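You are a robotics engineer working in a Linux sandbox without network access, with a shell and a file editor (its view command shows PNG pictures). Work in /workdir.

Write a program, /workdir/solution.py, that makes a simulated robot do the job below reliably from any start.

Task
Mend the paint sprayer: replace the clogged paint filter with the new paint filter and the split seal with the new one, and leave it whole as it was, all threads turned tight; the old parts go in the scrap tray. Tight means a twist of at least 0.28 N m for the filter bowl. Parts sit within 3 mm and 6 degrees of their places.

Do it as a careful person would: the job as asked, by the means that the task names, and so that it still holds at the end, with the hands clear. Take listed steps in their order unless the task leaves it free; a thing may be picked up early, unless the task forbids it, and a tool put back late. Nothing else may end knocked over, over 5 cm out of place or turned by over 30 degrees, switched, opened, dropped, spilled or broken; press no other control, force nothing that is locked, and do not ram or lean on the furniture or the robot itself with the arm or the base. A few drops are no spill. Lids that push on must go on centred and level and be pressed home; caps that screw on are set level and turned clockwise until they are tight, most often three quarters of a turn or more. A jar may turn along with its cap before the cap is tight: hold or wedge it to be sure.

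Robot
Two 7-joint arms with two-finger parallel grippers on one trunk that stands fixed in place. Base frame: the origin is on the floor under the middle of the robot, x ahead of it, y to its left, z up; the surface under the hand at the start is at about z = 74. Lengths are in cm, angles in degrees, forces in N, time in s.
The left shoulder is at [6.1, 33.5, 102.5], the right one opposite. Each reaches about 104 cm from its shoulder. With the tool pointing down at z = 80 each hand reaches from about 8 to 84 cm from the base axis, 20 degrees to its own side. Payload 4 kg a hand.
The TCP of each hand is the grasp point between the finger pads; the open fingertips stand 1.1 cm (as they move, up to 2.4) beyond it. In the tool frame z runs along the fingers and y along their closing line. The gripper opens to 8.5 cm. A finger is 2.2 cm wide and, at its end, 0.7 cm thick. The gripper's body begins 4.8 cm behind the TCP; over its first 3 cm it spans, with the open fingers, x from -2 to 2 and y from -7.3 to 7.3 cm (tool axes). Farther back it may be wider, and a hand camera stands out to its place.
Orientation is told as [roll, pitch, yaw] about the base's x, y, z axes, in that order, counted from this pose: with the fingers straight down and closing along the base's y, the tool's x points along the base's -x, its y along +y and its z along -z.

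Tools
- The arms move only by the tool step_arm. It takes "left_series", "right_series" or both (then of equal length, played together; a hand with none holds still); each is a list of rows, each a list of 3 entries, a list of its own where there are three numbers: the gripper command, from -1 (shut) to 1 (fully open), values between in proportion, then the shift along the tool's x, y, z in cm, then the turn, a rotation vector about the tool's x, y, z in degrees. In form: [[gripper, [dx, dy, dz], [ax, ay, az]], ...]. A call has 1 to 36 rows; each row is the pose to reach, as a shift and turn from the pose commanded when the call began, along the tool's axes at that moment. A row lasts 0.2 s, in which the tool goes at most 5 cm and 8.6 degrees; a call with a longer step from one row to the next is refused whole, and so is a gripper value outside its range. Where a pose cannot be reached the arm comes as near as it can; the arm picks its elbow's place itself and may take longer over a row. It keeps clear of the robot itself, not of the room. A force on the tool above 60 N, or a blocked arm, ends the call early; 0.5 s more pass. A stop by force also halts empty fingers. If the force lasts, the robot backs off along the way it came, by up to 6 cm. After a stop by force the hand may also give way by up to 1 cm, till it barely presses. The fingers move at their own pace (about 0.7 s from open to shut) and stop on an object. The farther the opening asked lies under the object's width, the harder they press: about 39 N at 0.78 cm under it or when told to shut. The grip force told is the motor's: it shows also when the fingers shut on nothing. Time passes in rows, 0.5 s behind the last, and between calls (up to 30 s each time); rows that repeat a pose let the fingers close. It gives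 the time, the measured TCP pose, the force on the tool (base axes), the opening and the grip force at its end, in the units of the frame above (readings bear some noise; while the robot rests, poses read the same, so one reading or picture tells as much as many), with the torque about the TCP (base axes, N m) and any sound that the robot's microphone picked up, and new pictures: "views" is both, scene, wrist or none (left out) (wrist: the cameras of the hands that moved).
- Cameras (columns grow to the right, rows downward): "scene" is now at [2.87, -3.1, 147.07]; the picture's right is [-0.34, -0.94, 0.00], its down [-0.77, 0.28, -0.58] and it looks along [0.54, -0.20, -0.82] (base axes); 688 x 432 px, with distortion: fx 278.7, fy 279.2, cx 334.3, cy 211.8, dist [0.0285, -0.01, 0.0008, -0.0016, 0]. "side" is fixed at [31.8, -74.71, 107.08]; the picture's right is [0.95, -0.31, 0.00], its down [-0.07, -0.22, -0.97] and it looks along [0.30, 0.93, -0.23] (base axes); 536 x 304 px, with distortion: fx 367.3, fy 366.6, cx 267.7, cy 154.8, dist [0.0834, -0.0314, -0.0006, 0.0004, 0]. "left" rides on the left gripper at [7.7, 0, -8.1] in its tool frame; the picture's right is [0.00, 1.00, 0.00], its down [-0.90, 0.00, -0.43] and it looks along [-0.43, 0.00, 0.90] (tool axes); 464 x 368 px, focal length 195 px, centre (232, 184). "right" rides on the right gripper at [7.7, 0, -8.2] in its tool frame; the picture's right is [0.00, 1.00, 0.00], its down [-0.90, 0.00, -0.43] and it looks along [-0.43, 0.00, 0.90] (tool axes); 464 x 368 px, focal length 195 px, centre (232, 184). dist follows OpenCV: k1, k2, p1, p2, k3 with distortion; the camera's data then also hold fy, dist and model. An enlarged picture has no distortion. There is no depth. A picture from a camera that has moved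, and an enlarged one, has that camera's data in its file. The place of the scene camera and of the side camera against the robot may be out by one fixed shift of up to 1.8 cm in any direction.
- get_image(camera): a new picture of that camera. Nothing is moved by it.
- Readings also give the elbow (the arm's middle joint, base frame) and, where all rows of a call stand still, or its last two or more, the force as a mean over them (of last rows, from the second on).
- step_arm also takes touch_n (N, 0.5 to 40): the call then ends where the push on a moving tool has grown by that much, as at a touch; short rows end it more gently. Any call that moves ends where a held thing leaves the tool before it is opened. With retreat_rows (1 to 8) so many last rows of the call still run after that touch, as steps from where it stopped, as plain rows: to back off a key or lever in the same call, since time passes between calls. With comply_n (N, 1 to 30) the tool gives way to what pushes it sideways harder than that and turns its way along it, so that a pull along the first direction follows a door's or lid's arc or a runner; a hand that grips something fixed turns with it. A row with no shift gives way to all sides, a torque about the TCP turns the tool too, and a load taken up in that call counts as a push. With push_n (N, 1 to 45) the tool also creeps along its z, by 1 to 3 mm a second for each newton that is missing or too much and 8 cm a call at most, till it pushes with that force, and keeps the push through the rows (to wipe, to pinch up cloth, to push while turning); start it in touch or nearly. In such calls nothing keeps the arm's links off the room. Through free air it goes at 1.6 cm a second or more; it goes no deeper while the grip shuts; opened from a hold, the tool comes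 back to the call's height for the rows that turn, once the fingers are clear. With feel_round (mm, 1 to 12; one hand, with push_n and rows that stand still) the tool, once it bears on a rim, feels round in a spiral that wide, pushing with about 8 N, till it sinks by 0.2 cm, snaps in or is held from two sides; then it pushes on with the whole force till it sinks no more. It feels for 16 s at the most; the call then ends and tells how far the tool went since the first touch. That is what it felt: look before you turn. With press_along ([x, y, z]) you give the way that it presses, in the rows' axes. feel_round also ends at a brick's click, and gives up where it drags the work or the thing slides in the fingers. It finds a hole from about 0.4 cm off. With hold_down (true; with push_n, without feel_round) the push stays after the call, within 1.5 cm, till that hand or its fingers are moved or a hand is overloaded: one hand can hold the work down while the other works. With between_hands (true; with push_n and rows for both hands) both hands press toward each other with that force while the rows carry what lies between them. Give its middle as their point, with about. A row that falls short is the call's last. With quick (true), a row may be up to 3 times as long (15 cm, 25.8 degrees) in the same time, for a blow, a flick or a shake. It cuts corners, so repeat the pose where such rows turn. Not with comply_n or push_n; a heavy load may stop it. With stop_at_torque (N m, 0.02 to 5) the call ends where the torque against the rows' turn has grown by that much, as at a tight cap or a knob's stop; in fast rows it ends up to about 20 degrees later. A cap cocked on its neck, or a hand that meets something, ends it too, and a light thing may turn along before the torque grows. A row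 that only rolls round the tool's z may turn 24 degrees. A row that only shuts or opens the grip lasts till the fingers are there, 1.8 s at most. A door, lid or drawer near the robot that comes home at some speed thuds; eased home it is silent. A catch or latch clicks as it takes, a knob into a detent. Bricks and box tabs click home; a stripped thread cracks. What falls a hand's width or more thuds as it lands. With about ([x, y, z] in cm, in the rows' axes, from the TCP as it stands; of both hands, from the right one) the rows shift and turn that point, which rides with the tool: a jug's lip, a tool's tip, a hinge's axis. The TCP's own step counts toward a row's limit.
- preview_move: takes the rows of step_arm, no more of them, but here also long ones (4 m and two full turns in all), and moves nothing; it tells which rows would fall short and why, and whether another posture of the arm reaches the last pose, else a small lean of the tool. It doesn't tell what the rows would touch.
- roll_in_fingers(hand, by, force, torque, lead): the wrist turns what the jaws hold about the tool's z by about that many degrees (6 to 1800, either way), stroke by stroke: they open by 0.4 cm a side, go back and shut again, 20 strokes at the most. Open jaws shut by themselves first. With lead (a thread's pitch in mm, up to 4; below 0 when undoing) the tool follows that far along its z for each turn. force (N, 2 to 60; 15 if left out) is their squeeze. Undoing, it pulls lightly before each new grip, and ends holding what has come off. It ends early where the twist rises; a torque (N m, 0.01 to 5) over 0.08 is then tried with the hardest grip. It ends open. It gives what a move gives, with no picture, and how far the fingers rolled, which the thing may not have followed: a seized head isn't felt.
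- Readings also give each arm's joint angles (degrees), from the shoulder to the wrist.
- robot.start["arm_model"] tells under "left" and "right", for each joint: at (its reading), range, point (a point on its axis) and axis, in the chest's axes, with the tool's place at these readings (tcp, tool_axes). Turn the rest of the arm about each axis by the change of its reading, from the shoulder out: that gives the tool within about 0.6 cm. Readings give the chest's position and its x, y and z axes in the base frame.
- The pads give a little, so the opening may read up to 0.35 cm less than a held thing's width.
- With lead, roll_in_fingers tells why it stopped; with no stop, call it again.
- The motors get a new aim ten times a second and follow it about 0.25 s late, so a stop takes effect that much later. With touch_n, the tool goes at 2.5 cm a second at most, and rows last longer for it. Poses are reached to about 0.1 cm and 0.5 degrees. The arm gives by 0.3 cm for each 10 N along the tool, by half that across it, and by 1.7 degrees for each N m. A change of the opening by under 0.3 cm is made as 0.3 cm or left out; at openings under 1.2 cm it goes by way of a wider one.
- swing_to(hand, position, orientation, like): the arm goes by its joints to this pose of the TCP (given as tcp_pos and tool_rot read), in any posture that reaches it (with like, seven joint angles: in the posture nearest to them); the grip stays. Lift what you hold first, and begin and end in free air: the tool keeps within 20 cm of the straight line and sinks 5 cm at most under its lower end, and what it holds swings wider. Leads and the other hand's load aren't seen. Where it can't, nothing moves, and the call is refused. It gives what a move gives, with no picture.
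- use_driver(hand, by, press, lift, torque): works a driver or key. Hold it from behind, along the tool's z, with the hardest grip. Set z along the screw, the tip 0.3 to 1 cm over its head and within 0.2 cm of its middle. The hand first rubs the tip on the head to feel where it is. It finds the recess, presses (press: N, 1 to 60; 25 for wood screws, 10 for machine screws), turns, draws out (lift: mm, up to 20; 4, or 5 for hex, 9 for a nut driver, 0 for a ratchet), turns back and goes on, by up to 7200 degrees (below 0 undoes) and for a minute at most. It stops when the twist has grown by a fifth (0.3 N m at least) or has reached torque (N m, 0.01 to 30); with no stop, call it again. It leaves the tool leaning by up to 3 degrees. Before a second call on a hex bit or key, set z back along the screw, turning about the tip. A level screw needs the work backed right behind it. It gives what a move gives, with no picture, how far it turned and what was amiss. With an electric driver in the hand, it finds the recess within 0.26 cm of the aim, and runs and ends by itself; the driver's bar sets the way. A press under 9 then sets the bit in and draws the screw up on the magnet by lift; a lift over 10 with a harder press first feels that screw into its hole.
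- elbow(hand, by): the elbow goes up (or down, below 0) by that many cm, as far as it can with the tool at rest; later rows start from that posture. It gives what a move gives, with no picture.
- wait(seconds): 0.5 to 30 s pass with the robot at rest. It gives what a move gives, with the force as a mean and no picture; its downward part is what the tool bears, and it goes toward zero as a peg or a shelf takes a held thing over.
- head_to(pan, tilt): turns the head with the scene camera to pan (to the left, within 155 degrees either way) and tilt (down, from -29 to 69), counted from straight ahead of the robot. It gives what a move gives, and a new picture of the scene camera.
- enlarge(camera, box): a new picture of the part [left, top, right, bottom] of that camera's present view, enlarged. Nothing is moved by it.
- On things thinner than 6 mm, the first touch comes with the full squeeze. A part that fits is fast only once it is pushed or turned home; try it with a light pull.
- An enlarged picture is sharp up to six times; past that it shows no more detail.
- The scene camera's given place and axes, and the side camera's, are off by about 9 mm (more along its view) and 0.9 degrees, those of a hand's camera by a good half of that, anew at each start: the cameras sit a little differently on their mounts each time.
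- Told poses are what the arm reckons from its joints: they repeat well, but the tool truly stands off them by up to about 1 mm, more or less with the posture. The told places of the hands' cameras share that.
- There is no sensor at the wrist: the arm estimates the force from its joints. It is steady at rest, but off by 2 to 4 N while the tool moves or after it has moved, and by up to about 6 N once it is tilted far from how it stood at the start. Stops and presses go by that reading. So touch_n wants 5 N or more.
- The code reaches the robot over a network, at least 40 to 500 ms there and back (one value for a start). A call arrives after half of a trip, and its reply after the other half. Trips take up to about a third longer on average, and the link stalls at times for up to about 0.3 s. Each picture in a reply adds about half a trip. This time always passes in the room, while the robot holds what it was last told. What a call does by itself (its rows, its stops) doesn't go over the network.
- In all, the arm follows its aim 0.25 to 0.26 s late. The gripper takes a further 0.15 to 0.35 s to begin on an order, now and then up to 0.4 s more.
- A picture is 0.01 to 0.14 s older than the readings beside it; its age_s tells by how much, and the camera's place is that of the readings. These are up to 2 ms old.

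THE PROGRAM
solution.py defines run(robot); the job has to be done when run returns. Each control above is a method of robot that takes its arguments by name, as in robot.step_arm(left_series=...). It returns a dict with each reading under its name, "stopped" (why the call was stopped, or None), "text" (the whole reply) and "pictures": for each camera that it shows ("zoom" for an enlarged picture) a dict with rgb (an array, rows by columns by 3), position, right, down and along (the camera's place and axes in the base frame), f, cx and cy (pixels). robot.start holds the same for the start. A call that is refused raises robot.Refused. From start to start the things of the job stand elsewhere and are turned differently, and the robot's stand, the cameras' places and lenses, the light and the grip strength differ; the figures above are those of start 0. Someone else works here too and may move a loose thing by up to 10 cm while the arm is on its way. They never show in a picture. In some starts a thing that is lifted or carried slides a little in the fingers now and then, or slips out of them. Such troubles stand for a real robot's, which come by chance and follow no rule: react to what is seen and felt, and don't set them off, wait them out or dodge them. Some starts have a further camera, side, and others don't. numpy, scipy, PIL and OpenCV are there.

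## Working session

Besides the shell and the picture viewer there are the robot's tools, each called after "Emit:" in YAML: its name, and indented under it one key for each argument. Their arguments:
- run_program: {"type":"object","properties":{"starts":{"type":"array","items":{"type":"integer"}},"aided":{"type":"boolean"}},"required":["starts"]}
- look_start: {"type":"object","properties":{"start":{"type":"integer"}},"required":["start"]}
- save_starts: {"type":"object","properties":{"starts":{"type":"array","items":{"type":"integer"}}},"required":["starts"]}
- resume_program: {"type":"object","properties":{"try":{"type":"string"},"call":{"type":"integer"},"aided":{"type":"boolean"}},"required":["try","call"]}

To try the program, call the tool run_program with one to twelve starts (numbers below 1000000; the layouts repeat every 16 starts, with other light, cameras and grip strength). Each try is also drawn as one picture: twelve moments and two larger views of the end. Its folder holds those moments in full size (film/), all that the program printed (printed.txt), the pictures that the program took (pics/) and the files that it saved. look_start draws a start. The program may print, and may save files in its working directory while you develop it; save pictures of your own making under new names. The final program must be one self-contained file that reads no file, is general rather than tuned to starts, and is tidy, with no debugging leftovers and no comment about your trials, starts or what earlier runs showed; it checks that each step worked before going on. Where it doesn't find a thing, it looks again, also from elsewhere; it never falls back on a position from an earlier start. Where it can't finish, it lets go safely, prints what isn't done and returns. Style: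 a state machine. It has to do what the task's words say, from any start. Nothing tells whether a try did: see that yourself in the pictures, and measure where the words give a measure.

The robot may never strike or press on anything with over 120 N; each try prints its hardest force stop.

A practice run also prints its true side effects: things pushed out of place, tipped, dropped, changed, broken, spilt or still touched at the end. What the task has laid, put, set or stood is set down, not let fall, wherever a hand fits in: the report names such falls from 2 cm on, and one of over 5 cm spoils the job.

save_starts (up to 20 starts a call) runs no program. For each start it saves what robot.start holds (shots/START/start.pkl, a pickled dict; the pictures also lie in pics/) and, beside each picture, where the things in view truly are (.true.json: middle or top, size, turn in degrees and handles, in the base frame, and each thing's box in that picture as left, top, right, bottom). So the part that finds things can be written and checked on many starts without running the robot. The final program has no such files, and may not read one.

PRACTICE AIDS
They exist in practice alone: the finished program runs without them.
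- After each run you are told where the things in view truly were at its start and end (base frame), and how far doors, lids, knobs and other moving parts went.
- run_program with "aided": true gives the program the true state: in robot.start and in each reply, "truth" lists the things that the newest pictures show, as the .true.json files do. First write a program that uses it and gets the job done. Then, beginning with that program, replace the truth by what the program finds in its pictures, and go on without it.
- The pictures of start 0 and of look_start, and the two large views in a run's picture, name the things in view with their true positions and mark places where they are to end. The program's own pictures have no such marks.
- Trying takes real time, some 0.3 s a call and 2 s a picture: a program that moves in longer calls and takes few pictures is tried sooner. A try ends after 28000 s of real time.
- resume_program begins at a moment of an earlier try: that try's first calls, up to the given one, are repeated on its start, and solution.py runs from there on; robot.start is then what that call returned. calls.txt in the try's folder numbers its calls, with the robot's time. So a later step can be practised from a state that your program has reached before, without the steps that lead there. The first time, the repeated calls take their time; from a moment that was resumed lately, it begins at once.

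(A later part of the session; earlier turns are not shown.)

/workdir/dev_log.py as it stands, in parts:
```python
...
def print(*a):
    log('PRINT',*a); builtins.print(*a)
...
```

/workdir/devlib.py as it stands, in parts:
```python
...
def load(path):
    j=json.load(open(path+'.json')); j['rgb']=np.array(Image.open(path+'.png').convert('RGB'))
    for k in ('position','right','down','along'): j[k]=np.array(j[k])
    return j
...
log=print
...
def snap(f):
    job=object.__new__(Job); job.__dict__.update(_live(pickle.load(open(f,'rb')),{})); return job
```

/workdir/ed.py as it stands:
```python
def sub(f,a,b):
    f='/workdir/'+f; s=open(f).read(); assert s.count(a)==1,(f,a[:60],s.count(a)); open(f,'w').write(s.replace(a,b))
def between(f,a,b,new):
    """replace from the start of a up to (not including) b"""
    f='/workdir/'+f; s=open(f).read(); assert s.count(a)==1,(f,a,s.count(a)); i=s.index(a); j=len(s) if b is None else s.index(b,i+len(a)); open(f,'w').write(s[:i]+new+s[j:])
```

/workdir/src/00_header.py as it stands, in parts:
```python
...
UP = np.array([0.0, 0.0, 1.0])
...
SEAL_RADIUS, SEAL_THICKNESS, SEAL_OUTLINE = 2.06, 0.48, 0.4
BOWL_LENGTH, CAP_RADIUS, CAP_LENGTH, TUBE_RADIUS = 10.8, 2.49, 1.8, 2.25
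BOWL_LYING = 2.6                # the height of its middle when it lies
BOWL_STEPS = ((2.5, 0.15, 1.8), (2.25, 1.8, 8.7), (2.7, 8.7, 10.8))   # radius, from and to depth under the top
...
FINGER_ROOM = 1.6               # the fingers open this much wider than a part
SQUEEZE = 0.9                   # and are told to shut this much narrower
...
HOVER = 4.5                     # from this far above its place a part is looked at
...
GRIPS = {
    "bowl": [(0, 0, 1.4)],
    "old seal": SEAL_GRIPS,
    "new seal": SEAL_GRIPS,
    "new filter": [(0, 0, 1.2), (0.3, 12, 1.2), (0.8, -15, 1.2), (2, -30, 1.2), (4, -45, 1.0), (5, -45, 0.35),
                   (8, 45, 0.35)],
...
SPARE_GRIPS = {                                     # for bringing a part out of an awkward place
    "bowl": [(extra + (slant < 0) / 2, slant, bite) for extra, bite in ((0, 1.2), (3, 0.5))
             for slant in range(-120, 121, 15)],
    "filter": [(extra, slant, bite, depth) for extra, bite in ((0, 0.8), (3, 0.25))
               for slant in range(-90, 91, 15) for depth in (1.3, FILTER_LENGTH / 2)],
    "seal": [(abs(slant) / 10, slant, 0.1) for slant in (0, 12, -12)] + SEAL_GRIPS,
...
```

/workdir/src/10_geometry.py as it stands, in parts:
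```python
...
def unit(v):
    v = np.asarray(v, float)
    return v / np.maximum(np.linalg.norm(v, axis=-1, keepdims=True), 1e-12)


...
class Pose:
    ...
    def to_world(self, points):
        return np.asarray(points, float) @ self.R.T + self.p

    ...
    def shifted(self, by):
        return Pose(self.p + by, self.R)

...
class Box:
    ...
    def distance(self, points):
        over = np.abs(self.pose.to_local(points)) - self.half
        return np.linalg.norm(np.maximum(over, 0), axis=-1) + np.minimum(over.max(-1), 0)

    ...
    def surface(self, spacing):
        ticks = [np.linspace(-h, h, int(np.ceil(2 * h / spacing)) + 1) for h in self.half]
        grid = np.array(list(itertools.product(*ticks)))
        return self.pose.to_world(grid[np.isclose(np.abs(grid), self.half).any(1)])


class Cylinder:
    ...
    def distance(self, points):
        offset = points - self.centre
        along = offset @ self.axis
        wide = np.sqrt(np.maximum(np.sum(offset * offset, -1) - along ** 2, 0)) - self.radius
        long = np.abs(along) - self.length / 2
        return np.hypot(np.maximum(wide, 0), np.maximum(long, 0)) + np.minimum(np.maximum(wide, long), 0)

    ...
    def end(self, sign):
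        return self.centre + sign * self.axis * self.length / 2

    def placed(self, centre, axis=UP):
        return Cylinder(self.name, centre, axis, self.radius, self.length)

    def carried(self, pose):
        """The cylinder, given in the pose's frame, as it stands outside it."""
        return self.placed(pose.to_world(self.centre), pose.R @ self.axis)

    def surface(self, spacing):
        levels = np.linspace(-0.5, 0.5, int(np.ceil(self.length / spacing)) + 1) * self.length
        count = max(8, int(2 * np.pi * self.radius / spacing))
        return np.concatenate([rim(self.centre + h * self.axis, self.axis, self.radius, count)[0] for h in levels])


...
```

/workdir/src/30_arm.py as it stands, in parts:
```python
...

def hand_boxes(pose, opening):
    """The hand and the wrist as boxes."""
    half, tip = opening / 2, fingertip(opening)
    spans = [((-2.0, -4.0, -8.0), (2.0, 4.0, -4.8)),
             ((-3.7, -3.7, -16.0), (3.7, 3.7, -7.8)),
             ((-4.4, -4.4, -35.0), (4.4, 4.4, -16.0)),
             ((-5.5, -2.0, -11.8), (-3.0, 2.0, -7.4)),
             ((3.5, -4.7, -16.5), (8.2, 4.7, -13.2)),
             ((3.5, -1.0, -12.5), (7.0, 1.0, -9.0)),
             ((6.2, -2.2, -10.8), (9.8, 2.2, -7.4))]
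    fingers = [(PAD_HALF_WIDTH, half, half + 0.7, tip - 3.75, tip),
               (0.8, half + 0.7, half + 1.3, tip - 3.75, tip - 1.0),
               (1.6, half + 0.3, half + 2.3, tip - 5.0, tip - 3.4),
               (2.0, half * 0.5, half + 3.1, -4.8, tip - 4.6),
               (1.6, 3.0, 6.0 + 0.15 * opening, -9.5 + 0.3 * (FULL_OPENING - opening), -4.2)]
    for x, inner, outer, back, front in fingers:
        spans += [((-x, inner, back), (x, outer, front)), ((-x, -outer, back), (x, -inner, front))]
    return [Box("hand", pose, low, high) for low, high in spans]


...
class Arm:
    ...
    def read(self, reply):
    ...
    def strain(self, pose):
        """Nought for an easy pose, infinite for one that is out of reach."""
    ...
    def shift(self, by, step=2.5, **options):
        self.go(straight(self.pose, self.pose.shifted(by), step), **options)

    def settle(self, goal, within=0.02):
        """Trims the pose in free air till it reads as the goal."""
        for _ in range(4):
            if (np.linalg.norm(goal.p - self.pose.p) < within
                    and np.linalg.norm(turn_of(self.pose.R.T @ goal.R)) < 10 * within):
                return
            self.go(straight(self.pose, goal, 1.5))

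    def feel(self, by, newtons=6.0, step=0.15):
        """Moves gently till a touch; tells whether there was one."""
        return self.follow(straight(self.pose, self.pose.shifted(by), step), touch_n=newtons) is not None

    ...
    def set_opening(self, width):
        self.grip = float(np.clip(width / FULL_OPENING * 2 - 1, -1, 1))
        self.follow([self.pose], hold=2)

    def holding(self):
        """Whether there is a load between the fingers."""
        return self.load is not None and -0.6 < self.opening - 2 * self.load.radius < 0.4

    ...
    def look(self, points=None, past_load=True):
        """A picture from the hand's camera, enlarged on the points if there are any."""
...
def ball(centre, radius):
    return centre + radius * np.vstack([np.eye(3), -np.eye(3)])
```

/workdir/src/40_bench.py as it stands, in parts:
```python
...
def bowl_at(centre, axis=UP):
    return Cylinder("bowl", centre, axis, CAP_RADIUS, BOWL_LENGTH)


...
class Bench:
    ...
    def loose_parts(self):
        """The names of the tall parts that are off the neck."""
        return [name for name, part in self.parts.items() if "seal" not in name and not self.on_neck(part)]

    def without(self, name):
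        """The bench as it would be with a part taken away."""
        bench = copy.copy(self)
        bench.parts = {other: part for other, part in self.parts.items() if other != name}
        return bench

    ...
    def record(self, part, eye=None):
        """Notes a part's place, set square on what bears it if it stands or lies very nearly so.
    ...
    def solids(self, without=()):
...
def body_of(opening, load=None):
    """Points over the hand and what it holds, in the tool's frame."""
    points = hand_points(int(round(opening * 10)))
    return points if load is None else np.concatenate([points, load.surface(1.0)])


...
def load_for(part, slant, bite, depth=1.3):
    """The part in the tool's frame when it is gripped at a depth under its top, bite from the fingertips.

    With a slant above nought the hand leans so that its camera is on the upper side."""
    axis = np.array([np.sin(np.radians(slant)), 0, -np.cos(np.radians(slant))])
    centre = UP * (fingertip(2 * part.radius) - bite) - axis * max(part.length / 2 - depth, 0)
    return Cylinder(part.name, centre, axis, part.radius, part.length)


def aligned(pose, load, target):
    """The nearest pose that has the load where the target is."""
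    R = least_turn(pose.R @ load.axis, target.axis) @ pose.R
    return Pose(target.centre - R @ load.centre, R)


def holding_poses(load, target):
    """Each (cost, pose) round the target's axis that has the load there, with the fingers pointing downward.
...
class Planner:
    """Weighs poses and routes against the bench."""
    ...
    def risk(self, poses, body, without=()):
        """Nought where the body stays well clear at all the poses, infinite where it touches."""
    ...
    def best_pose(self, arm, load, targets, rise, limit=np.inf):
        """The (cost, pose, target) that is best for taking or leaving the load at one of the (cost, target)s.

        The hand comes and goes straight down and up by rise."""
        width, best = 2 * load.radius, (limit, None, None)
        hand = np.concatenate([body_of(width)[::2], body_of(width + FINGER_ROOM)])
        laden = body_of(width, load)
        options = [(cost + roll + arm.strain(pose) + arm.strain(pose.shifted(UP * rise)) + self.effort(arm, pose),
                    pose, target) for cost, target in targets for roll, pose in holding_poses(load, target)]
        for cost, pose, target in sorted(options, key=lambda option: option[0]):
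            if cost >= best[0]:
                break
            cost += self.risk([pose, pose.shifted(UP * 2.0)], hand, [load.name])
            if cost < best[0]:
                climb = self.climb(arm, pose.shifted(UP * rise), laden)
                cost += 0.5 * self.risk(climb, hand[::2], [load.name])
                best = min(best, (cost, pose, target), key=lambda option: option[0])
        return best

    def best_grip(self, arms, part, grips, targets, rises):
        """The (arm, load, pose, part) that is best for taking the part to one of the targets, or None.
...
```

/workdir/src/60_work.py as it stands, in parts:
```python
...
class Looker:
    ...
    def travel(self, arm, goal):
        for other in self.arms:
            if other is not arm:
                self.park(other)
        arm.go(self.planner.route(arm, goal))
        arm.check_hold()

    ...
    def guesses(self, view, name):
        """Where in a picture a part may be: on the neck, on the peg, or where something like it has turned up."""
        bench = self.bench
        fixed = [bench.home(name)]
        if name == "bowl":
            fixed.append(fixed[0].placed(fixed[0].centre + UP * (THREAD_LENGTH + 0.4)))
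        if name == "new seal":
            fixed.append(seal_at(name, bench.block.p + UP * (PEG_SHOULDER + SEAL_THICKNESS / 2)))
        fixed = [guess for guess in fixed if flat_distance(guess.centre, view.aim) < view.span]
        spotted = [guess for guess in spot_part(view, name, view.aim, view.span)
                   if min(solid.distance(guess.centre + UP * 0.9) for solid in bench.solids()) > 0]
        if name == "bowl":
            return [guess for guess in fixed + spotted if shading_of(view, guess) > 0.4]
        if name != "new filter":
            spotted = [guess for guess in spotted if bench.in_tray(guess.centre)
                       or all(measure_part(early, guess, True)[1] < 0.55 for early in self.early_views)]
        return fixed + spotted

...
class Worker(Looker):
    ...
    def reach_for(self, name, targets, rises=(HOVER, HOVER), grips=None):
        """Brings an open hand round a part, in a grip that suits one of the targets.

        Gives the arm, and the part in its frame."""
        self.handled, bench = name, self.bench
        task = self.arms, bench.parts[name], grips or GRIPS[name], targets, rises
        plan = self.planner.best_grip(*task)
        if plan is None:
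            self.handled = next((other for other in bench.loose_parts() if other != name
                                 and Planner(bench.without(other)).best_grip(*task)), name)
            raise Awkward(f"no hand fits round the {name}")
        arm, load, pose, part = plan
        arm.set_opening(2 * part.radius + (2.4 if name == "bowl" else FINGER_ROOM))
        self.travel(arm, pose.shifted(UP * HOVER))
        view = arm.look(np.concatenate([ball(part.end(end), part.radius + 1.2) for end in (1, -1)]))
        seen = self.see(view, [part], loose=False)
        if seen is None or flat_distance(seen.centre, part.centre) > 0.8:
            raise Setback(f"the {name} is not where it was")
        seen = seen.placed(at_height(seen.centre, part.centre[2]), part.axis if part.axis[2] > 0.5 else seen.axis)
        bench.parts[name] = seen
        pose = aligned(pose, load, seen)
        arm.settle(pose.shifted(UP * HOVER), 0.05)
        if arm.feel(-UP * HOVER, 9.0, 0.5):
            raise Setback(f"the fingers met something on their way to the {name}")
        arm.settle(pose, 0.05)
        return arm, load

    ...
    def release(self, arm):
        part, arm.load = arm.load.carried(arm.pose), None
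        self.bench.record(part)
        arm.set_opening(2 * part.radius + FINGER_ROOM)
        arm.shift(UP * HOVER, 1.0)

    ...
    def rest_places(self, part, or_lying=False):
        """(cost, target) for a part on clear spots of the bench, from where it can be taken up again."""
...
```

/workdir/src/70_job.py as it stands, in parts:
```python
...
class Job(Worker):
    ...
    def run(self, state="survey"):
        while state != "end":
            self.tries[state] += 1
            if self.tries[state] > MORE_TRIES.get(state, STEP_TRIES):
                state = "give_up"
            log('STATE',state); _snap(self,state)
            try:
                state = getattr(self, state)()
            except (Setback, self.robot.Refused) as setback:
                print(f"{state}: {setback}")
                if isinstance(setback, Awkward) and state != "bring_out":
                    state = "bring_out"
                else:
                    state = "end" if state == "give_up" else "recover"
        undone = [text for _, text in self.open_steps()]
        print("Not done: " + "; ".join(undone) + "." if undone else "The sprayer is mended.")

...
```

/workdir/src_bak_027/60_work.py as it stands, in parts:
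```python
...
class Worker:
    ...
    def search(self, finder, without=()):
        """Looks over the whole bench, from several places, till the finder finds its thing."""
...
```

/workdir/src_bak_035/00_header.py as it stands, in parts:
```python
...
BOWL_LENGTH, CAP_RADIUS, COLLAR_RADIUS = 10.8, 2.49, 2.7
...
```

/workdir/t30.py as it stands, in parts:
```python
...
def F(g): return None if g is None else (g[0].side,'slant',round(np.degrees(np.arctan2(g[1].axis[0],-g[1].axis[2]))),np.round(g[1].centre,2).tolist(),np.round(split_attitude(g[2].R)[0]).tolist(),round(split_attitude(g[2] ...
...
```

```bash
cd /workdir && cp src_bak_048/40_bench.py src/40_bench.py && cp src_bak_048/00_header.py src/00_header.py && diff -r src src_bak_048; python final.py; cat src/20_vision.py
```

```text
2134 lines
# ---------------------------------------------------------------- pictures

class View:
    """A picture and its camera; mount is the camera's measured offset from its told pose."""

    def __init__(self, picture, mount=None):
        self.rgb = picture["rgb"]
        self.blockers = []
        self.told = Pose(picture["position"], Rotation.from_matrix(
            np.column_stack([picture["right"], picture["down"], picture["along"]])).as_matrix())
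        self.focal = np.array([picture["f"], picture.get("fy", picture["f"])], float)
        self.centre = np.array([picture["cx"], picture["cy"]], float) - 0.5
        self.dist = picture.get("dist")
        self.layers = {}
        self.remount(np.zeros(6) if mount is None else mount)

    def remount(self, mount):
        self.pose = Pose(self.told.to_world(mount[:3]), self.told.R @ turn(mount[3:]))

    def project(self, points):
        local = self.pose.to_local(points)
        xy = local[..., :2] / np.maximum(local[..., 2:], 0.5)
        if self.dist is not None:
            k1, k2, p1, p2, k3 = self.dist
            x, y = xy[..., 0], xy[..., 1]
            r2 = np.minimum(x * x + y * y, 3.0)
            gain = 1 + r2 * (k1 + r2 * (k2 + r2 * k3))
            xy = np.stack([x * gain + 2 * p1 * x * y + p2 * (r2 + 2 * x * x),
                           y * gain + 2 * p2 * x * y + p1 * (r2 + 2 * y * y)], -1)
        return xy * self.focal + self.centre

    def ray(self, pixels):
        xy = (np.asarray(pixels, float) - self.centre) / self.focal
        if self.dist is not None:
            xy = cv2.undistortPoints(xy.reshape(-1, 1, 2), np.eye(3),
                                     np.asarray(self.dist, float)).reshape(xy.shape)
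        return unit(np.concatenate([xy, np.ones_like(xy[..., :1])], -1)) @ self.pose.R.T

    def on_level(self, pixels, z):
        ray = self.ray(pixels)
        return self.pose.p + ray * (z - self.pose.p[2]) / np.minimum(ray[..., 2:], -0.02)

    def inside(self, pixels, border=1.0):
        height, width = self.rgb.shape[:2]
        return ((pixels >= border) & (pixels <= np.array([width, height]) - 1 - border)).all(-1)

    def scale_at(self, point):
        """Pixels to a centimetre."""
        return self.focal[0] / max(self.pose.to_local(point)[2], 1.0)

    def sees(self, points):
        return self.inside(self.project(points)) & in_sight(self.pose.p, points, self.blockers)

    def patches(self, hue, cooling=0.0):
        """The patches of a hue; cooling takes that much of a warm cast out of the picture first."""
        low, high, saturation, brightness = HUES[hue]
        rgb = cv2.GaussianBlur(self.rgb * np.float32([1 - cooling, 1, 1 + cooling]), (0, 0), 1.0)
        h, s, v = cv2.split(cv2.cvtColor(rgb, cv2.COLOR_RGB2HSV))
        return blobs(((h - low) % 360 <= high - low) & (s >= saturation) & (v >= brightness))

    def slopes(self, blur):
        """How the blurred colour changes to the right and downward."""
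        if blur not in self.layers:
            smooth = cv2.GaussianBlur(self.layer("colour"), (0, 0), blur)
            self.layers[blur] = [cv2.Sobel(smooth, cv2.CV_32F, dx, 1 - dx) * (blur + 1) / 8 for dx in (1, 0)]
        return self.layers[blur]

    def layer(self, name):
        """How much each pixel has of a hue or a shade, or its logarithmic colour."""
        if name not in self.layers:
            rgb = cv2.GaussianBlur(self.rgb.astype(np.float32), (0, 0), 0.8)
            r, g, b = cv2.split(rgb)
            total = r + g + b + 30
            self.layers[name] = {
                "orange": lambda: (r - b) / total,
                "red": lambda: (r - np.maximum(g, b)) / total,
                "green": lambda: (g - r) / total,
                "blue": lambda: (b - r) / total,
                "pale": lambda: np.log(rgb.min(2) + 20),
                "dark": lambda: -np.log(rgb.max(2) + 20),
                "colour": lambda: np.log(rgb + 20),
            }[name]()
        return self.layers[name]


def sample(image, pixels):
    pixels = np.asarray(pixels, np.float32)
    flat = pixels.reshape(len(pixels), -1, 2)
    values = cv2.remap(image, flat[..., 0], flat[..., 1], cv2.INTER_LINEAR, borderMode=cv2.BORDER_REPLICATE)
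    return values.reshape(pixels.shape[:-1] + image.shape[2:])


def circle_edge(centre, axis, radius, count=72):
    """An edge is (points, tangents, directions out of the thing, which points show)."""
    points, out = rim(centre, axis, radius, count)
    return points, np.cross(axis, out), out, np.ones(count, bool)


def cylinder_edge(eye, centre, axis, radius, length, count=72, side_count=6):
    """The outline of a cylinder as the eye sees it."""
    parts = []
    for end in (1, -1):
        points, tangents, out, _ = circle_edge(centre + end * axis * length / 2, axis, radius, count)
        sight = unit(eye - points)
        face, wall = end * sight @ axis, np.sum(sight * out, 1)
        parts.append((points, tangents, out + end * axis, (face * wall < 0) & (np.abs(wall) > 0.03)))
    return join_edges(parts + [side_edges(eye, centre, axis, radius, length, side_count)])


def side_edges(eye, centre, axis, radius, length, count):
    """The two straight lines of that outline."""
    across = (eye - centre) - axis * np.dot(eye - centre, axis)
    near = min(radius / max(np.linalg.norm(across), 1e-6), 1.0)
    steps, parts = np.linspace(-0.4, 0.4, count)[:, None] * length * axis, []
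    for side in (1, -1):
        out = near * unit(across) + side * np.sqrt(1 - near ** 2) * np.cross(axis, unit(across))
        parts.append((centre + radius * out + steps, np.tile(axis, (count, 1)),
                      np.tile(out, (count, 1)), np.full(count, near < 0.8)))
    return join_edges(parts)


def box_edge(eye, box, rounding=0.1):
    """The outline of a box with rounded edges as the eye sees it."""
    eye, core, parts = box.pose.to_local(eye), box.half - rounding, []
    for k, pair in itertools.product(range(3), itertools.product((1, -1), repeat=2)):
        along, signs = np.eye(3)[k], np.insert(pair, k, 0)
        across = eye * (1 - along) - core * signs
        near = min(rounding / np.linalg.norm(across), 1.0)
        aside = np.cross(along, unit(across))
        out = near * unit(across) + np.sqrt(1 - near ** 2) * aside * np.sign(aside @ signs)
        count = int(3 * core[k])
        points = core * signs + rounding * out + np.linspace(-0.8, 0.8, count)[:, None] * core[k] * along
        parts.append((box.pose.to_world(points), np.tile(box.pose.R[:, k], (count, 1)),
                      np.tile(box.pose.R @ out, (count, 1)), np.full(count, (out * signs).min() > -0.02)))
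    return join_edges(parts)


def join_edges(parts):
    return tuple(np.concatenate(column) for column in zip(*parts))


def edge_in_view(view, edge):
    """Pixels of an edge, their outward normals, and which of them can be seen."""
    points, tangents, out, shown = edge
    pixels = view.project(points)
    along = unit(view.project(points + 0.01 * tangents) - pixels)
    normals = np.column_stack([along[:, 1], -along[:, 0]])
    flip = np.sum(normals * (view.project(points + 0.01 * out) - pixels), 1) < 0
    normals[flip] *= -1
    return pixels, normals, shown & view.inside(pixels, 3)


def nearest_steps(view, layer, pixels, normals, reach):
    """Along each normal, the offset to the best step in the layer, and that step's height.

    In a layer of one hue or shade only steps that fall outward count."""
    reach = int(np.ceil(reach)) + 2
    offsets = np.arange(-reach - 1, reach + 2)
    along = np.column_stack([-normals[:, 1], normals[:, 0]])
    line = pixels[:, None] + offsets[None, :, None] * normals[:, None]
    profile = sum(sample(view.layer(layer), line + k * along[:, None]) for k in (-2, -1, 0, 1, 2)) / 5
    slope = profile[:, :-2] - profile[:, 2:]
    slope = np.linalg.norm(slope, axis=2) / np.sqrt(3) if slope.ndim == 3 else np.maximum(slope, 0)
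    offsets = offsets[1:-1]
    peak = (slope[:, 1:-1] >= slope[:, :-2]) & (slope[:, 1:-1] > slope[:, 2:])
    merit = np.sqrt(slope[:, 1:-1]) * peak * np.exp(-0.7 * (offsets[1:-1] / reach) ** 2)
    rows, best = np.arange(len(pixels)), merit.argmax(1) + 1
    before, top, after = slope[rows, best - 1], slope[rows, best], slope[rows, best + 1]
    fine = 0.5 * (before - after) / np.minimum(before - 2 * top + after, -1e-9)
    return offsets[best] + np.clip(fine, -1, 1), top * (merit.max(1) > 0)


def trace_edge(view, layer, edge, reach_cm):
    """The picture's steps near an edge: (indices, pixels, normals, number of points in sight)."""
    pixels, normals, shown = edge_in_view(view, edge)
    index = np.flatnonzero(shown)
    index = index[view.sees(edge[0][index])]
    if len(index) == 0:
        return index, pixels[index], normals[index], 0
    reach = max(reach_cm * view.scale_at(edge[0].mean(0)), 1.5)
    offset, height = nearest_steps(view, layer, pixels[index], normals[index], reach)
    keep = height > max(LEAST_STEP[layer], 0.2 * np.percentile(height, 75))
    found = pixels[index] + offset[:, None] * normals[index]
    return index[keep], found[keep], normals[index][keep], len(index)


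def fit_edges(views, layer, model, guess, spread, reaches=(0.4, 0.2, 0.1, 0.05)):
    """Moves the numbers of model(numbers, view) -> edge till it lies on the pictures' steps.

    spread is how far each number may stray from its guess. Gives the numbers, and for each
    view the share of the edge that the picture bears out."""
    guess, spread = np.asarray(guess, float), np.asarray(spread, float)
    numbers = guess.copy()

    def misses(x, traces):
        edges = [model(x, view) for view in views]
        return [np.sum((view.project(edge[0][index]) - found) * normals, 1)
                for view, edge, (index, found, normals, _) in zip(views, edges, traces)]

    for reach in reaches:
        traces = [trace_edge(view, layer, model(numbers, view), reach) for view in views]
        slack = [max(0.7, 0.25 * reach * view.scale_at(model(numbers, view)[0].mean(0))) for view in views]
        for _ in range(4):
            miss = misses(numbers, traces)
            weight = np.concatenate([1 / (1 + (m / s) ** 2) / s ** 2 for m, s in zip(miss, slack)]) / 4
            miss = np.concatenate(miss)
            slopes = np.column_stack([(np.concatenate(misses(numbers + step, traces)) - miss) / 1e-4
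                                      for step in 1e-4 * np.eye(len(numbers))])
            numbers = numbers - np.linalg.solve(
                slopes.T @ (slopes * weight[:, None]) + np.diag(spread ** -2),
                slopes.T @ (miss * weight) + (numbers - guess) / spread ** 2)
    shares = [np.sum(np.abs(m) < 2.2 * s) / max(trace[3], 20)
              for m, s, trace in zip(misses(numbers, traces), slack, traces)]
    return numbers, np.array(shares)


def match_edge(view, edge, shifts, blur_cm):
    """How well the picture's steps follow the edge when it is moved by each of the shifts."""
    points, tangents, out, shown = edge
    if not shown.any():
        return np.zeros(len(shifts))
    _, normals, _ = edge_in_view(view, (points + shifts.mean(0), tangents, out, shown))
    points, normals = points[shown], normals[shown]
    blur = max(blur_cm * view.scale_at(points[0] + shifts.mean(0)), 0.5)
    slopes = view.slopes(round(blur, 1))
    scores = []
    for chunk in np.array_split(shifts, len(shifts) // 2000 + 1):
        pixels = view.project(chunk[:, None] + points)
        gx, gy = (sample(slope, pixels) for slope in slopes)
        nx, ny = normals[:, :1], normals[:, 1:]
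        across, along = np.linalg.norm(gx * nx + gy * ny, axis=2), np.linalg.norm(gx * ny - gy * nx, axis=2)
        step = np.maximum(across - along, 0) * view.inside(pixels)
        scores.append(np.mean(step / (step + 0.1), axis=1))
    return np.concatenate(scores)


def level_grid(half, step):
    ticks = np.arange(-half, half + step / 2, step)
    return np.array([(x, y, 0.0) for x in ticks for y in ticks])


def blobs(mask, least=6):
    """The pixels of each patch of the mask, the largest first."""
    count, labels, stats, _ = cv2.connectedComponentsWithStats(mask.astype(np.uint8))
    order = sorted(range(1, count), key=lambda i: -stats[i, cv2.CC_STAT_AREA])[:25]
    return [np.argwhere(labels == i)[:, ::-1].astype(float) for i in order if stats[i, cv2.CC_STAT_AREA] >= least]


def footprint(view, pixels, z):
    """The rectangle that pixels cover on a level: middle, long side, short side, heading of the long side."""
    hull = cv2.convexHull(pixels.astype(np.float32))[:, 0]
    (x, y), (a, b), heading = cv2.minAreaRect(view.on_level(hull, z)[:, :2].astype(np.float32))
    return np.array([x, y, z]), max(a, b), min(a, b), heading + (90 if b > a else 0)
```

```bash
cd /workdir && python - <<'E'
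from ed import *
sub('src/00_header.py','''    "bowl": [(extra + (slant < 0) / 2, slant, bite) for extra, bite in ((0, 1.2), (3, 0.5))
             for slant in range(-120, 121, 15)],
''','''    "bowl": [(extra + (slant < 0) / 2, slant, bite, depth) for extra, bite in ((0, 1.2), (3, 0.5))
             for depth, least, most in ((1.3, 0, 120), (5.2, 45, 135), (9.7, 60, 180))
             for slant in range(-most, most + 1, 15) if abs(slant) >= least],
''')
sub('src/00_header.py','''BOWL_LENGTH, CAP_RADIUS, CAP_LENGTH, TUBE_RADIUS = 10.8, 2.49, 1.8, 2.25
''','''BOWL_LENGTH, CAP_RADIUS, CAP_LENGTH, TUBE_RADIUS, COLLAR_RADIUS = 10.8, 2.49, 1.8, 2.25, 2.7
''')
sub('src/30_arm.py','''def hand_boxes(pose, opening):''','''def width_of(load):
    """How wide a part, given in the tool's frame, is where the fingers hold it."""
    if load.name != "bowl":
        return 2 * load.radius
    depth = load.end(1) @ load.axis
    return 2 * (CAP_RADIUS if depth < 3.2 else TUBE_RADIUS if depth < 7.6 else COLLAR_RADIUS)


def hand_boxes(pose, opening):''')
sub('src/30_arm.py','self.opening - 2 * self.load.radius < 0.4','self.opening - width_of(self.load) < 0.4')
sub('src/40_bench.py','''axis * max(part.length / 2 - depth, 0)
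''','''axis * (part.length / 2 - depth) * (depth < part.length)
''')
sub('src/40_bench.py','''def aligned(pose, load, target):''','''def way_out(pose):
    """The direction, as near to upward as can be, in which open fingers slide off a part."""
    return unit(UP - pose.R[:, 1] * pose.R[2, 1])


def aligned(pose, load, target):''')
sub('src/40_bench.py','width, best = 2 * load.radius, (limit, None, None)','width, best = width_of(load), (limit, None, None)')
sub('src/40_bench.py','cost += self.risk([pose, pose.shifted(UP * 2.0)], hand, [load.name])','cost += self.risk([pose, pose.shifted(way_out(pose) * 2.0)], hand, [load.name])')
E
grep -n "radius" src/60_work.py src/70_job.py | grep -v "views\|marks\|eyes\|ball("
cat > t32.py <<'E'
exec(open('t30.py').read().split("j=snap(")[0])
import re
def first(d,state):
    return sorted(glob.glob(f'runs/{d}/snap*_{state}.pkl'),key=lambda f:int(f.split('snap_')[1].split('_')[0]))[0]
CASES=[]
for d in sorted(glob.glob('runs/049_*')+glob.glob('runs/050_*')):
    L=open(d+'/log.txt').read(); m=re.search(r'DROPPED bowl.*?LOCATED bowl (\w+) (\[.*?\])? ?(\[.*?\])?',L,re.S)
    if m[1]!='True': continue
    c,a=[np.array(x.strip('[]').split(),float) for x in (m[2],m[3])]
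    CASES.append((d[5:],first(d[5:],'take_off_bowl'),c,a))
def judge(f,c,a):
    j=snap(f); b=j.bench; p=b.parts['bowl']=bowl_at(c,a); t0=time.time()
    for k in list(b.parts):
        if k!='bowl' and p.distance(b.parts[k].surface(.7)).min()<-.3: del b.parts[k]
    T=j.rest_places(p,True); task=j.arms,p,SPARE_GRIPS['bowl'],T,(HOVER,HOVER)
    g=j.planner.best_grip(*task)
    if g: 
        cost,pose,t=j.planner.best_pose(g[0],g[1],T,HOVER)
        return F(g),'depth',round(g[1].end(1)@g[1].axis,1),'stand' if t.axis[2]>.5 else 'lay','risk',round(j.planner.risk([g[2]],body_of(width_of(g[1])+FINGER_ROOM),['bowl'])),round(time.time()-t0)
    return 'NONE',[o for o in b.loose_parts() if o!='bowl' and Planner(b.without(o)).best_grip(*task)],round(time.time()-t0)
if __name__=='__main__':
  for d,f,c,a in CASES: print(d,c,a,*judge(f,c,a))
E
python t32.py
```

```text
src/60_work.py:42:            view.aim, view.span = point, radius + (7.0 if whole else 0.0)
src/60_work.py:176:        arm.set_opening(2 * part.radius + (2.4 if name == "bowl" else FINGER_ROOM))
src/60_work.py:194:        if fingertip(2 * load.radius) - load.centre[2] < SEAL_THICKNESS / 2 and "seal" in name:
src/60_work.py:195:            arm.set_opening(2 * load.radius + 0.7)
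src/60_work.py:198:        arm.set_opening(2 * load.radius - SQUEEZE)
src/60_work.py:233:        arm.set_opening(2 * part.radius + FINGER_ROOM)
src/60_work.py:255:            extra, height, grips = (25, BOWL_LYING, TIPPING_GRIPS) if is_bowl else (0, part.radius, GRIPS[part.name])
src/60_work.py:372:            width, arm.load = 2 * arm.load.radius, None
049_start0 [61.47 -1.64 76.49] [-0.8 -0.6  0. ] ('left', 'slant', 60, [-3.55, 0.0, 2.98], [18.0, -24.0, 0.0], 37) depth 0.8 stand risk 0 5
049_start1 [68.54  6.12 76.49] [0.11 0.99 0.  ] ('right', 'slant', 105, [-3.96, 0.0, 0.57], [15.0, -2.0, 0.0], -96) depth 1.7 lay risk 5 10
049_start2 [60.57 36.19 76.49] [-1.    0.09  0.  ] ('right', 'slant', 45, [-2.9, 0.0, 4.53], [8.0, -46.0, 0.0], -11) depth 0.1 stand risk 16 6
049_start3 [74.49  2.03 76.49] [0.99 0.14 0.  ] ('right', 'slant', 105, [-0.19, 0.0, 1.58], [17.0, -13.0, 0.0], -174) depth 5.6 lay risk 2 5
049_start4 [71.19  1.83 76.49] [ 0.98 -0.2   0.  ] ('right', 'slant', 105, [-3.96, 0.0, -0.13], [-3.0, -15.0, 0.0], 168) depth 1.5 lay risk 1 8
049_start6 [69.27  5.63 76.49] [-0.99  0.15  0.  ] ('right', 'slant', -60, [-3.72, 0.0, -1.22], [-4.0, -30.0, 0.0], 171) depth 9.2 lay risk 4 8
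049_start7 [79.31 30.67 76.49] [-0.17 -0.98  0.  ] ('left', 'slant', 60, [-3.55, 0.0, 3.68], [28.0, -19.0, 0.0], 84) depth 0.5 stand risk 2 5
050_start0 [75.11  8.26 76.49] [0.95 0.32 0.  ] ('right', 'slant', 105, [4.15, 0.0, 2.74], [19.0, -10.0, 0.0], -163) depth 10.1 lay risk 1 5
050_start1 [86.99 -0.86 76.49] [-0.21  0.98  0.  ] ('left', 'slant', -60, [3.55, 0.0, 3.68], [-27.0, -20.0, 0.0], 98) depth 0.5 stand risk 13 5
050_start11 [65.1   7.9  76.49] [-0.27 -0.96  0.  ] ('right', 'slant', -45, [2.9, 0.0, 4.53], [43.0, -12.0, 0.0], -106) depth 0.1 stand risk 10 6
050_start2 [62.11 38.83 76.49] [-0.95 -0.33  0.  ] ('right', 'slant', -30, [2.05, 0.0, 4.48], [20.0, -57.0, 0.0], -161) depth 0.5 stand risk 14 6
050_start3 [74.46 -7.36 76.49] [ 0.99 -0.14  0.  ] ('right', 'slant', 90, [4.3, 0.0, 1.63], [-0.0, -0.0, 0.0], 172) depth 9.7 lay risk 3 5
050_start4 [70.15  8.   76.49] [ 1.   -0.02  0.  ] ('right', 'slant', 90, [4.3, 0.0, 1.63], [30.0, -1.0, 0.0], 179) depth 9.7 lay risk 16 4
050_start6 [78.6   2.08 76.49] [0.37 0.93 0.  ] ('left', 'slant', 105, [-3.96, 0.0, 0.57], [9.0, -19.0, 0.0], -110) depth 1.7 lay risk 2 9
050_start7 [81.12 14.5  76.49] [-0.77  0.64  0.  ] ('left', 'slant', 60, [-0.17, 0.0, 1.03], [-19.0, -23.0, 0.0], -40) depth 4.7 stand risk 3 5
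050_start8 [68.58 -0.02 76.49] [-1.   -0.07  0.  ] ('left', 'slant', 60, [-0.17, 0.0, 1.73], [2.0, -30.0, 0.0], 4) depth 4.4 stand risk 5 10
```

```bash
cd /workdir && python - <<'E'
from ed import *
between('src/60_work.py','''        task = self.arms, bench.parts[name], grips or GRIPS[name], targets, rises''','''        view = arm.look(np.concatenate([ball(part.end(end), part.radius + 1.2)''','''        task = self.arms, bench.parts[name], grips or GRIPS[name], targets, rises
        plan = self.planner.best_grip(*task)
        if plan is None:
            self.handled = next((other for other in bench.loose_parts() if other != name
                                 and Planner(bench.without(other)).best_grip(*task)), name)
            raise (Setback if grips and self.handled == name else Awkward)(f"no hand fits round the {name}")
        arm, load, pose, part = plan
        arm.set_opening(width_of(load) + (2.4 if name == "bowl" and not grips else FINGER_ROOM))
        self.travel(arm, pose.shifted(way_out(pose) * HOVER))
''')
sub('src/60_work.py','''        arm.settle(pose.shifted(UP * HOVER), 0.05)
        if arm.feel(-UP * HOVER, 9.0, 0.5):''','''        arm.settle(pose.shifted(way_out(pose) * HOVER), 0.05)
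        if arm.feel(-way_out(pose) * HOVER, 9.0, 0.5):''')
sub('src/60_work.py','arm.set_opening(2 * load.radius - SQUEEZE)','arm.set_opening(width_of(load) - SQUEEZE)')
sub('src/60_work.py','''        part, arm.load = arm.load.carried(arm.pose), None
        self.bench.record(part)
        arm.set_opening(2 * part.radius + FINGER_ROOM)
        arm.shift(UP * HOVER, 1.0)''','''        load, arm.load = arm.load, None
        self.bench.record(load.carried(arm.pose))
        arm.set_opening(width_of(load) + FINGER_ROOM)
        arm.shift(way_out(arm.pose) * HOVER, 1.0)''')
sub('src/60_work.py','width, arm.load = 2 * arm.load.radius, None','width, arm.load = width_of(arm.load), None')
sub('src/70_job.py','''                if isinstance(setback, Awkward) and state != "bring_out":
                    state = "bring_out"
                else:
                    state = "end" if state == "give_up" else "recover"
''','''                state = "end" if state == "give_up" else "bring_out" if isinstance(setback, Awkward) else "recover"
''')
E
cat > t33.py <<'E'
exec(open('t32.py').read().split("CASES=[]")[0])
def why(j,name,grips):
    b=j.bench; p=b.parts[name]; print(name,p.centre,p.axis,{k:v.centre.round(1).tolist() for k,v in b.parts.items()},'tray',b.tray.p)
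    for c,*g in grips:
        res=[]
        for arm in j.arms:
          for e in ([p,p.placed(p.centre,-p.axis)] if 'filter' in name and p.axis[2]<.5 else [p]):
            load=load_for(p,*g); w=width_of(load)
            ok=[q for _,q in holding_poses(load,e) if arm.strain(q)+arm.strain(q.shifted(UP*HOVER))<np.inf]
            hand=np.concatenate([body_of(w),body_of(w+FINGER_ROOM)])
            for q in ok:
                pts=np.concatenate([q.to_world(hand),q.shifted(way_out(q)*2).to_world(hand)])
                res.append(min((round(float(so.distance(pts).min()),2),so.name,arm.side) for so in b.solids([name])))
        print('  ',g,len(res),sorted(res)[::-1][:3])
if __name__=='__main__':
    why(snap(first('049_start1','bring_out').replace('bring_out','bring_out') if 0 else sorted(glob.glob('runs/049_start1/snap*bring_out*'),key=lambda f:int(f.split('snap_')[1].split('_')[0]))[1]),'new seal',SPARE_GRIPS['seal'])
    for f in sorted(glob.glob('runs/049_start7/snap*bring_out*')+glob.glob('runs/049_start4/snap*bring_out*')):
        j=snap(f); print(f,j.handled)
E
python t33.py; grep -n -E "PRINT|STATE (bring|scrap|fit|put)|GRIP|HOVER|LOCATED (old seal|new filter)" runs/049_start7/log.txt | cut -c1-190 | sed -n 1,60p
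```

```text
new seal [66.54 -7.43 76.64] [0. 0. 1.] {'old seal': [59.0, 5.0, 81.0], 'new seal': [66.5, -7.4, 76.6], 'old filter': [48.6, 31.5, 75.2], 'new filter': [64.2, 1.4, 77.6], 'bowl': [62.2, 29.9, 76.5]} tray [51.49 -6.92 74.  ]
   [0, 0.1] 21 [(0.3, 'peg', 'right'), (0.3, 'peg', 'right'), (0.29, 'peg', 'right')]
   [12, 0.1] 28 [(0.3, 'peg', 'right'), (0.29, 'peg', 'right'), (0.29, 'peg', 'right')]
   [-12, 0.1] 23 [(0.3, 'peg', 'right'), (0.29, 'peg', 'right'), (0.29, 'peg', 'right')]
   [0, 0.6] 21 [(0.3, 'peg', 'right'), (0.3, 'peg', 'right'), (0.29, 'peg', 'right')]
   [12, 0.55] 30 [(0.31, 'peg', 'right'), (0.3, 'peg', 'right'), (0.3, 'peg', 'right')]
   [-12, 0.55] 25 [(0.31, 'peg', 'right'), (0.3, 'peg', 'right'), (0.3, 'peg', 'right')]
   [22, 0.5] 26 [(0.31, 'peg', 'right'), (0.3, 'peg', 'right'), (0.3, 'peg', 'right')]
   [-22, 0.5] 23 [(0.31, 'peg', 'right'), (0.3, 'peg', 'right'), (0.3, 'peg', 'right')]
   [0, 0.1] 21 [(0.3, 'peg', 'right'), (0.3, 'peg', 'right'), (0.29, 'peg', 'right')]
runs/049_start4/snap_119_bring_out.pkl bowl
runs/049_start4/snap_321_bring_out.pkl new filter
runs/049_start4/snap_352_bring_out.pkl new filter
runs/049_start4/snap_92_bring_out.pkl bowl
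runs/049_start7/snap_129_bring_out.pkl bowl
runs/049_start7/snap_222_bring_out.pkl old seal
runs/049_start7/snap_377_bring_out.pkl new filter
runs/049_start7/snap_456_bring_out.pkl bowl
14:[ 52  106.2   6.9] LOCATED new filter True [56.6  32.39 78.4 ] [0. 0. 1.] truth ([56.6, 32.3, 78.4], 0)
18:[ 54  110.8   8.0] GRIP bowl left slant 0 centre [0.   0.   4.83] at [59.03 25.01 89.43] lean [0. 0.] hd 105 posture [17.1 61.9 57.3 11. ] risk 0.0 part [59.03 25.01 84.6 ] truth ([59.0, 
24:[ 68  274.1   8.4] PRINT take_off_bowl: dev drop
57:[125  402.9  46.3] PRINT The old filter does not show anywhere.
62:[129  412.3  47.9] LOCATED new filter True [56.61 32.39 78.4 ] [0. 0. 1.] truth ([56.6, 32.3, 78.4], 0)
64:[129  412.3  47.9] STATE bring_out
66:[131  416.9  51.2] GRIP bowl left slant -60 centre [3.55 0.   3.68] at [78.1  25.89 77.85] lean [ 27. -19.] hd -96 posture [   7.4   61.4 -127.8   49.7] risk 1.7 part [79.31 30.67 76.49] 
68:[146  453.1  51.8] HOVER bowl [49.05 44.21 79.4 ] [-0.  0.  1.] lean [ 58. -16.] hd 75 posture [34.2 72.7 12.8 76.8] risk 0.1 open 4.91
73:[157  468.9  52.4] STATE scrap_seal
74:[157  468.9  55.2] GRIP old seal left slant 0 centre [0.   0.   1.67] at [59.03 25.01 82.71] lean [0. 0.] hd 135 posture [18.8 52.6 26.  12.6] risk 2.2 part [59.03 25.01 81.04] truth ([64
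76:[160  478.6  55.3] PRINT scrap_seal: the old seal is not where it was
87:[177  507.6  60.5] LOCATED old seal True [64.61 24.97 74.71] [ 0.18 -0.03  0.98] truth ([64.6, 24.9, 74.7], 167)
94:[183  519.8  62.6] LOCATED new filter True [56.57 32.4  78.4 ] [0. 0. 1.] truth ([56.6, 32.3, 78.4], 0)
101:[187  529.5  66.6] STATE scrap_seal
102:[187  529.5  67.6] GRIP old seal left slant 0 centre [0.   0.   2.17] at [64.99 24.92 76.84] lean [ 1. 10.] hd 172 posture [ 8.4 72.7 -5.9 10.3] risk 10.0 part [64.61 24.97 74.71] truth 
105:[202  561.5  68.7] PRINT scrap_seal: dev drop
111:[212  580.0  70.6] LOCATED old seal True [61.65 16.9  74.23] [0.23 0.   0.97] truth ([61.8, 16.9, 74.2], 0)
118:[218  590.8  72.6] LOCATED new filter True [56.58 32.42 78.4 ] [0. 0. 1.] truth ([56.6, 32.3, 78.4], 0)
125:[222  600.5  76.8] STATE scrap_seal
126:[222  600.5  77.3] PRINT scrap_seal: no hand fits round the old seal
127:[222  600.5  77.3] STATE bring_out
129:[224  606.4  81.7] PRINT bring_out: no hand fits round the old seal
137:[235  629.2  85.0] LOCATED old seal True [61.92 16.93 74.24] [0. 0. 1.] truth ([61.8, 16.9, 74.2], 0)
144:[241  641.1  87.0] LOCATED new filter True [56.6  32.37 78.4 ] [0. 0. 1.] truth ([56.6, 32.3, 78.4], 0)
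151:[245  652.5  91.5] STATE scrap_seal
152:[245  652.5  92.6] GRIP old seal left slant 0 centre [0.   0.   2.17] at [61.92 16.93 76.41] lean [0. 0.] hd 105 posture [15.1 51.3 49.3 13.1] risk 7.0 part [61.92 16.93 74.24] truth ([6
154:[260  682.4  93.6] HOVER old seal [55.14 11.57 75.05] [0. 0. 1.] lean [0. 0.] hd 60 posture [19.6 45.8 84.8 14.2] risk 0.8 open 4.12
159:[271  701.1  94.1] STATE fit_seal
160:[271  701.1  95.1] GRIP new seal left slant 0 centre [0.   0.   1.67] at [66.44 12.5  78.31] lean [0. 0.] hd -165 posture [  9.3  62.5 -40.7  11.5] risk 1.3 part [66.44 12.5  76.64] trut
163:[285  726.9  95.3] PRINT fit_seal: dev drop
177:[299  757.1  99.8] LOCATED new filter True [56.61 32.36 78.4 ] [0. 0. 1.] truth ([56.6, 32.3, 78.4], 0)
184:[303  768.7 104.2] STATE fit_seal
185:[303  768.7 104.5] GRIP new seal left slant 0 centre [0.   0.   2.17] at [63.07 18.74 76.41] lean [0. 0.] hd 105 posture [14.5 52.2 51.6 12.9] risk 4.8 part [63.07 18.74 74.24] truth ([6
187:[320  799.4 104.8] HOVER new seal [59.03 25.01 81.04] [0. 0. 1.] lean [0. 0.] hd 90 posture [18.7 53.1 71.1 12.5] risk 1.5 open 4.03
194:[330  815.2 105.3] STATE fit_filter
195:[330  815.2 105.8] GRIP new filter left slant -45 centre [1.63 0.   3.72] at [56.23 30.94 82.18] lean [ 43. -12.] hd 75 posture [23.1 68.2 34.9 59.8] risk 3.8 part [56.61 32.36 78.4 ] tr
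198:[341  835.9 106.1] PRINT fit_filter: dev drop
215:[371  893.6 118.7] LOCATED new filter True [50.65 31.48 75.18] [ 0.95 -0.3   0.  ] truth ([50.7, 31.4, 75.2], 90)
225:[377  907.1 123.2] STATE fit_filter
226:[377  907.1 123.3] PRINT fit_filter: no hand fits round the new filter
227:[377  907.1 123.3] STATE bring_out
229:[379  913.0 129.9] GRIP new filter left slant 90 centre [0.   0.   2.19] at [50.65 31.48 77.37] lean [-0. -0.] hd 163 posture [28.6 34.9 -1.6 17.9] risk 2.5 part [50.65 31.48 75.18] trut
232:[391  943.1 130.3] HOVER new filter [73.05 25.01 75.18] [-0.5  -0.87  0.  ] lean [0. 0.] hd 60 posture [  5.8  68.6 107.8  10.9] risk 0.7 open 2.36
237:[402  959.1 131.0] STATE fit_filter
238:[402  959.1 131.0] GRIP new filter left slant -45 centre [1.63 0.   3.72] at [70.79 22.09 76.66] lean [ 39. -22.] hd -120 posture [  11.6   67.  -126.1   63.1] risk 9.3 part [72.67 25.37
241:[416  987.2 131.4] HOVER new filter [59.03 25.01 84.4 ] [-0. -0.  1.] lean [-39. -23.] hd -60 posture [ 30.   38.4 -53.5  61.5] risk 0.0 open 2.32
248:[428 1005.2 132.0] STATE put_on_bowl
249:[428 1005.2 132.1] GRIP bowl left slant 0 centre [0.   0.   4.83] at [49.   44.11 84.23] lean [0. 0.] hd 120 posture [27.6 44.5 60.9 14. ] risk 0.0 part [49.   44.11 79.4 ] truth ([49.0,
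252:[442 1032.8 132.4] PRINT put_on_bowl: dev drop
266:[456 1057.4 137.0] LOCATED new filter True [58.96 25.05 84.54] [0.01 0.   1.  ] truth ([58.9, 25.0, 84.4], 178)
268:[456 1057.4 137.0] STATE bring_out
270:[458 1061.8 139.5] GRIP bowl left slant 60 centre [-3.55  0.    2.98] at [58.99 49.51 77.3 ] lean [-17.  25.] hd -146 posture [  3.4 100.1 -16.8   2. ] risk 16.4 part [55.22 46.94 76.49]
272:[474 1096.8 139.9] HOVER bowl [73.05 23.81 79.4 ] [-0. -0.  1.] lean [ 42. -42.] hd -135 posture [  17.8   66.5 -136.1   86.8] risk 0.0 open 4.91
277:[485 1113.6 142.1] STATE put_on_bowl
278:[485 1113.6 142.2] GRIP bowl left slant 0 centre [0.   0.   4.83] at [72.8  23.7  84.23] lean [0. 0.] hd -75 posture [   5.    76.4 -117.8   10.3] risk 0.0 part [72.8 23.7 79.4] truth ([
280:[500 1140.7 142.5] HOVER bowl [59.03 25.01 85.4 ] [0. 0. 1.] lean [0. 0.] hd -90 posture [  16.8   63.  -107.5   10.8] risk 0.0 open 4.97
293:[522 1324.4 145.0] PRINT Not done: the clogged filter is not in the tray.
```

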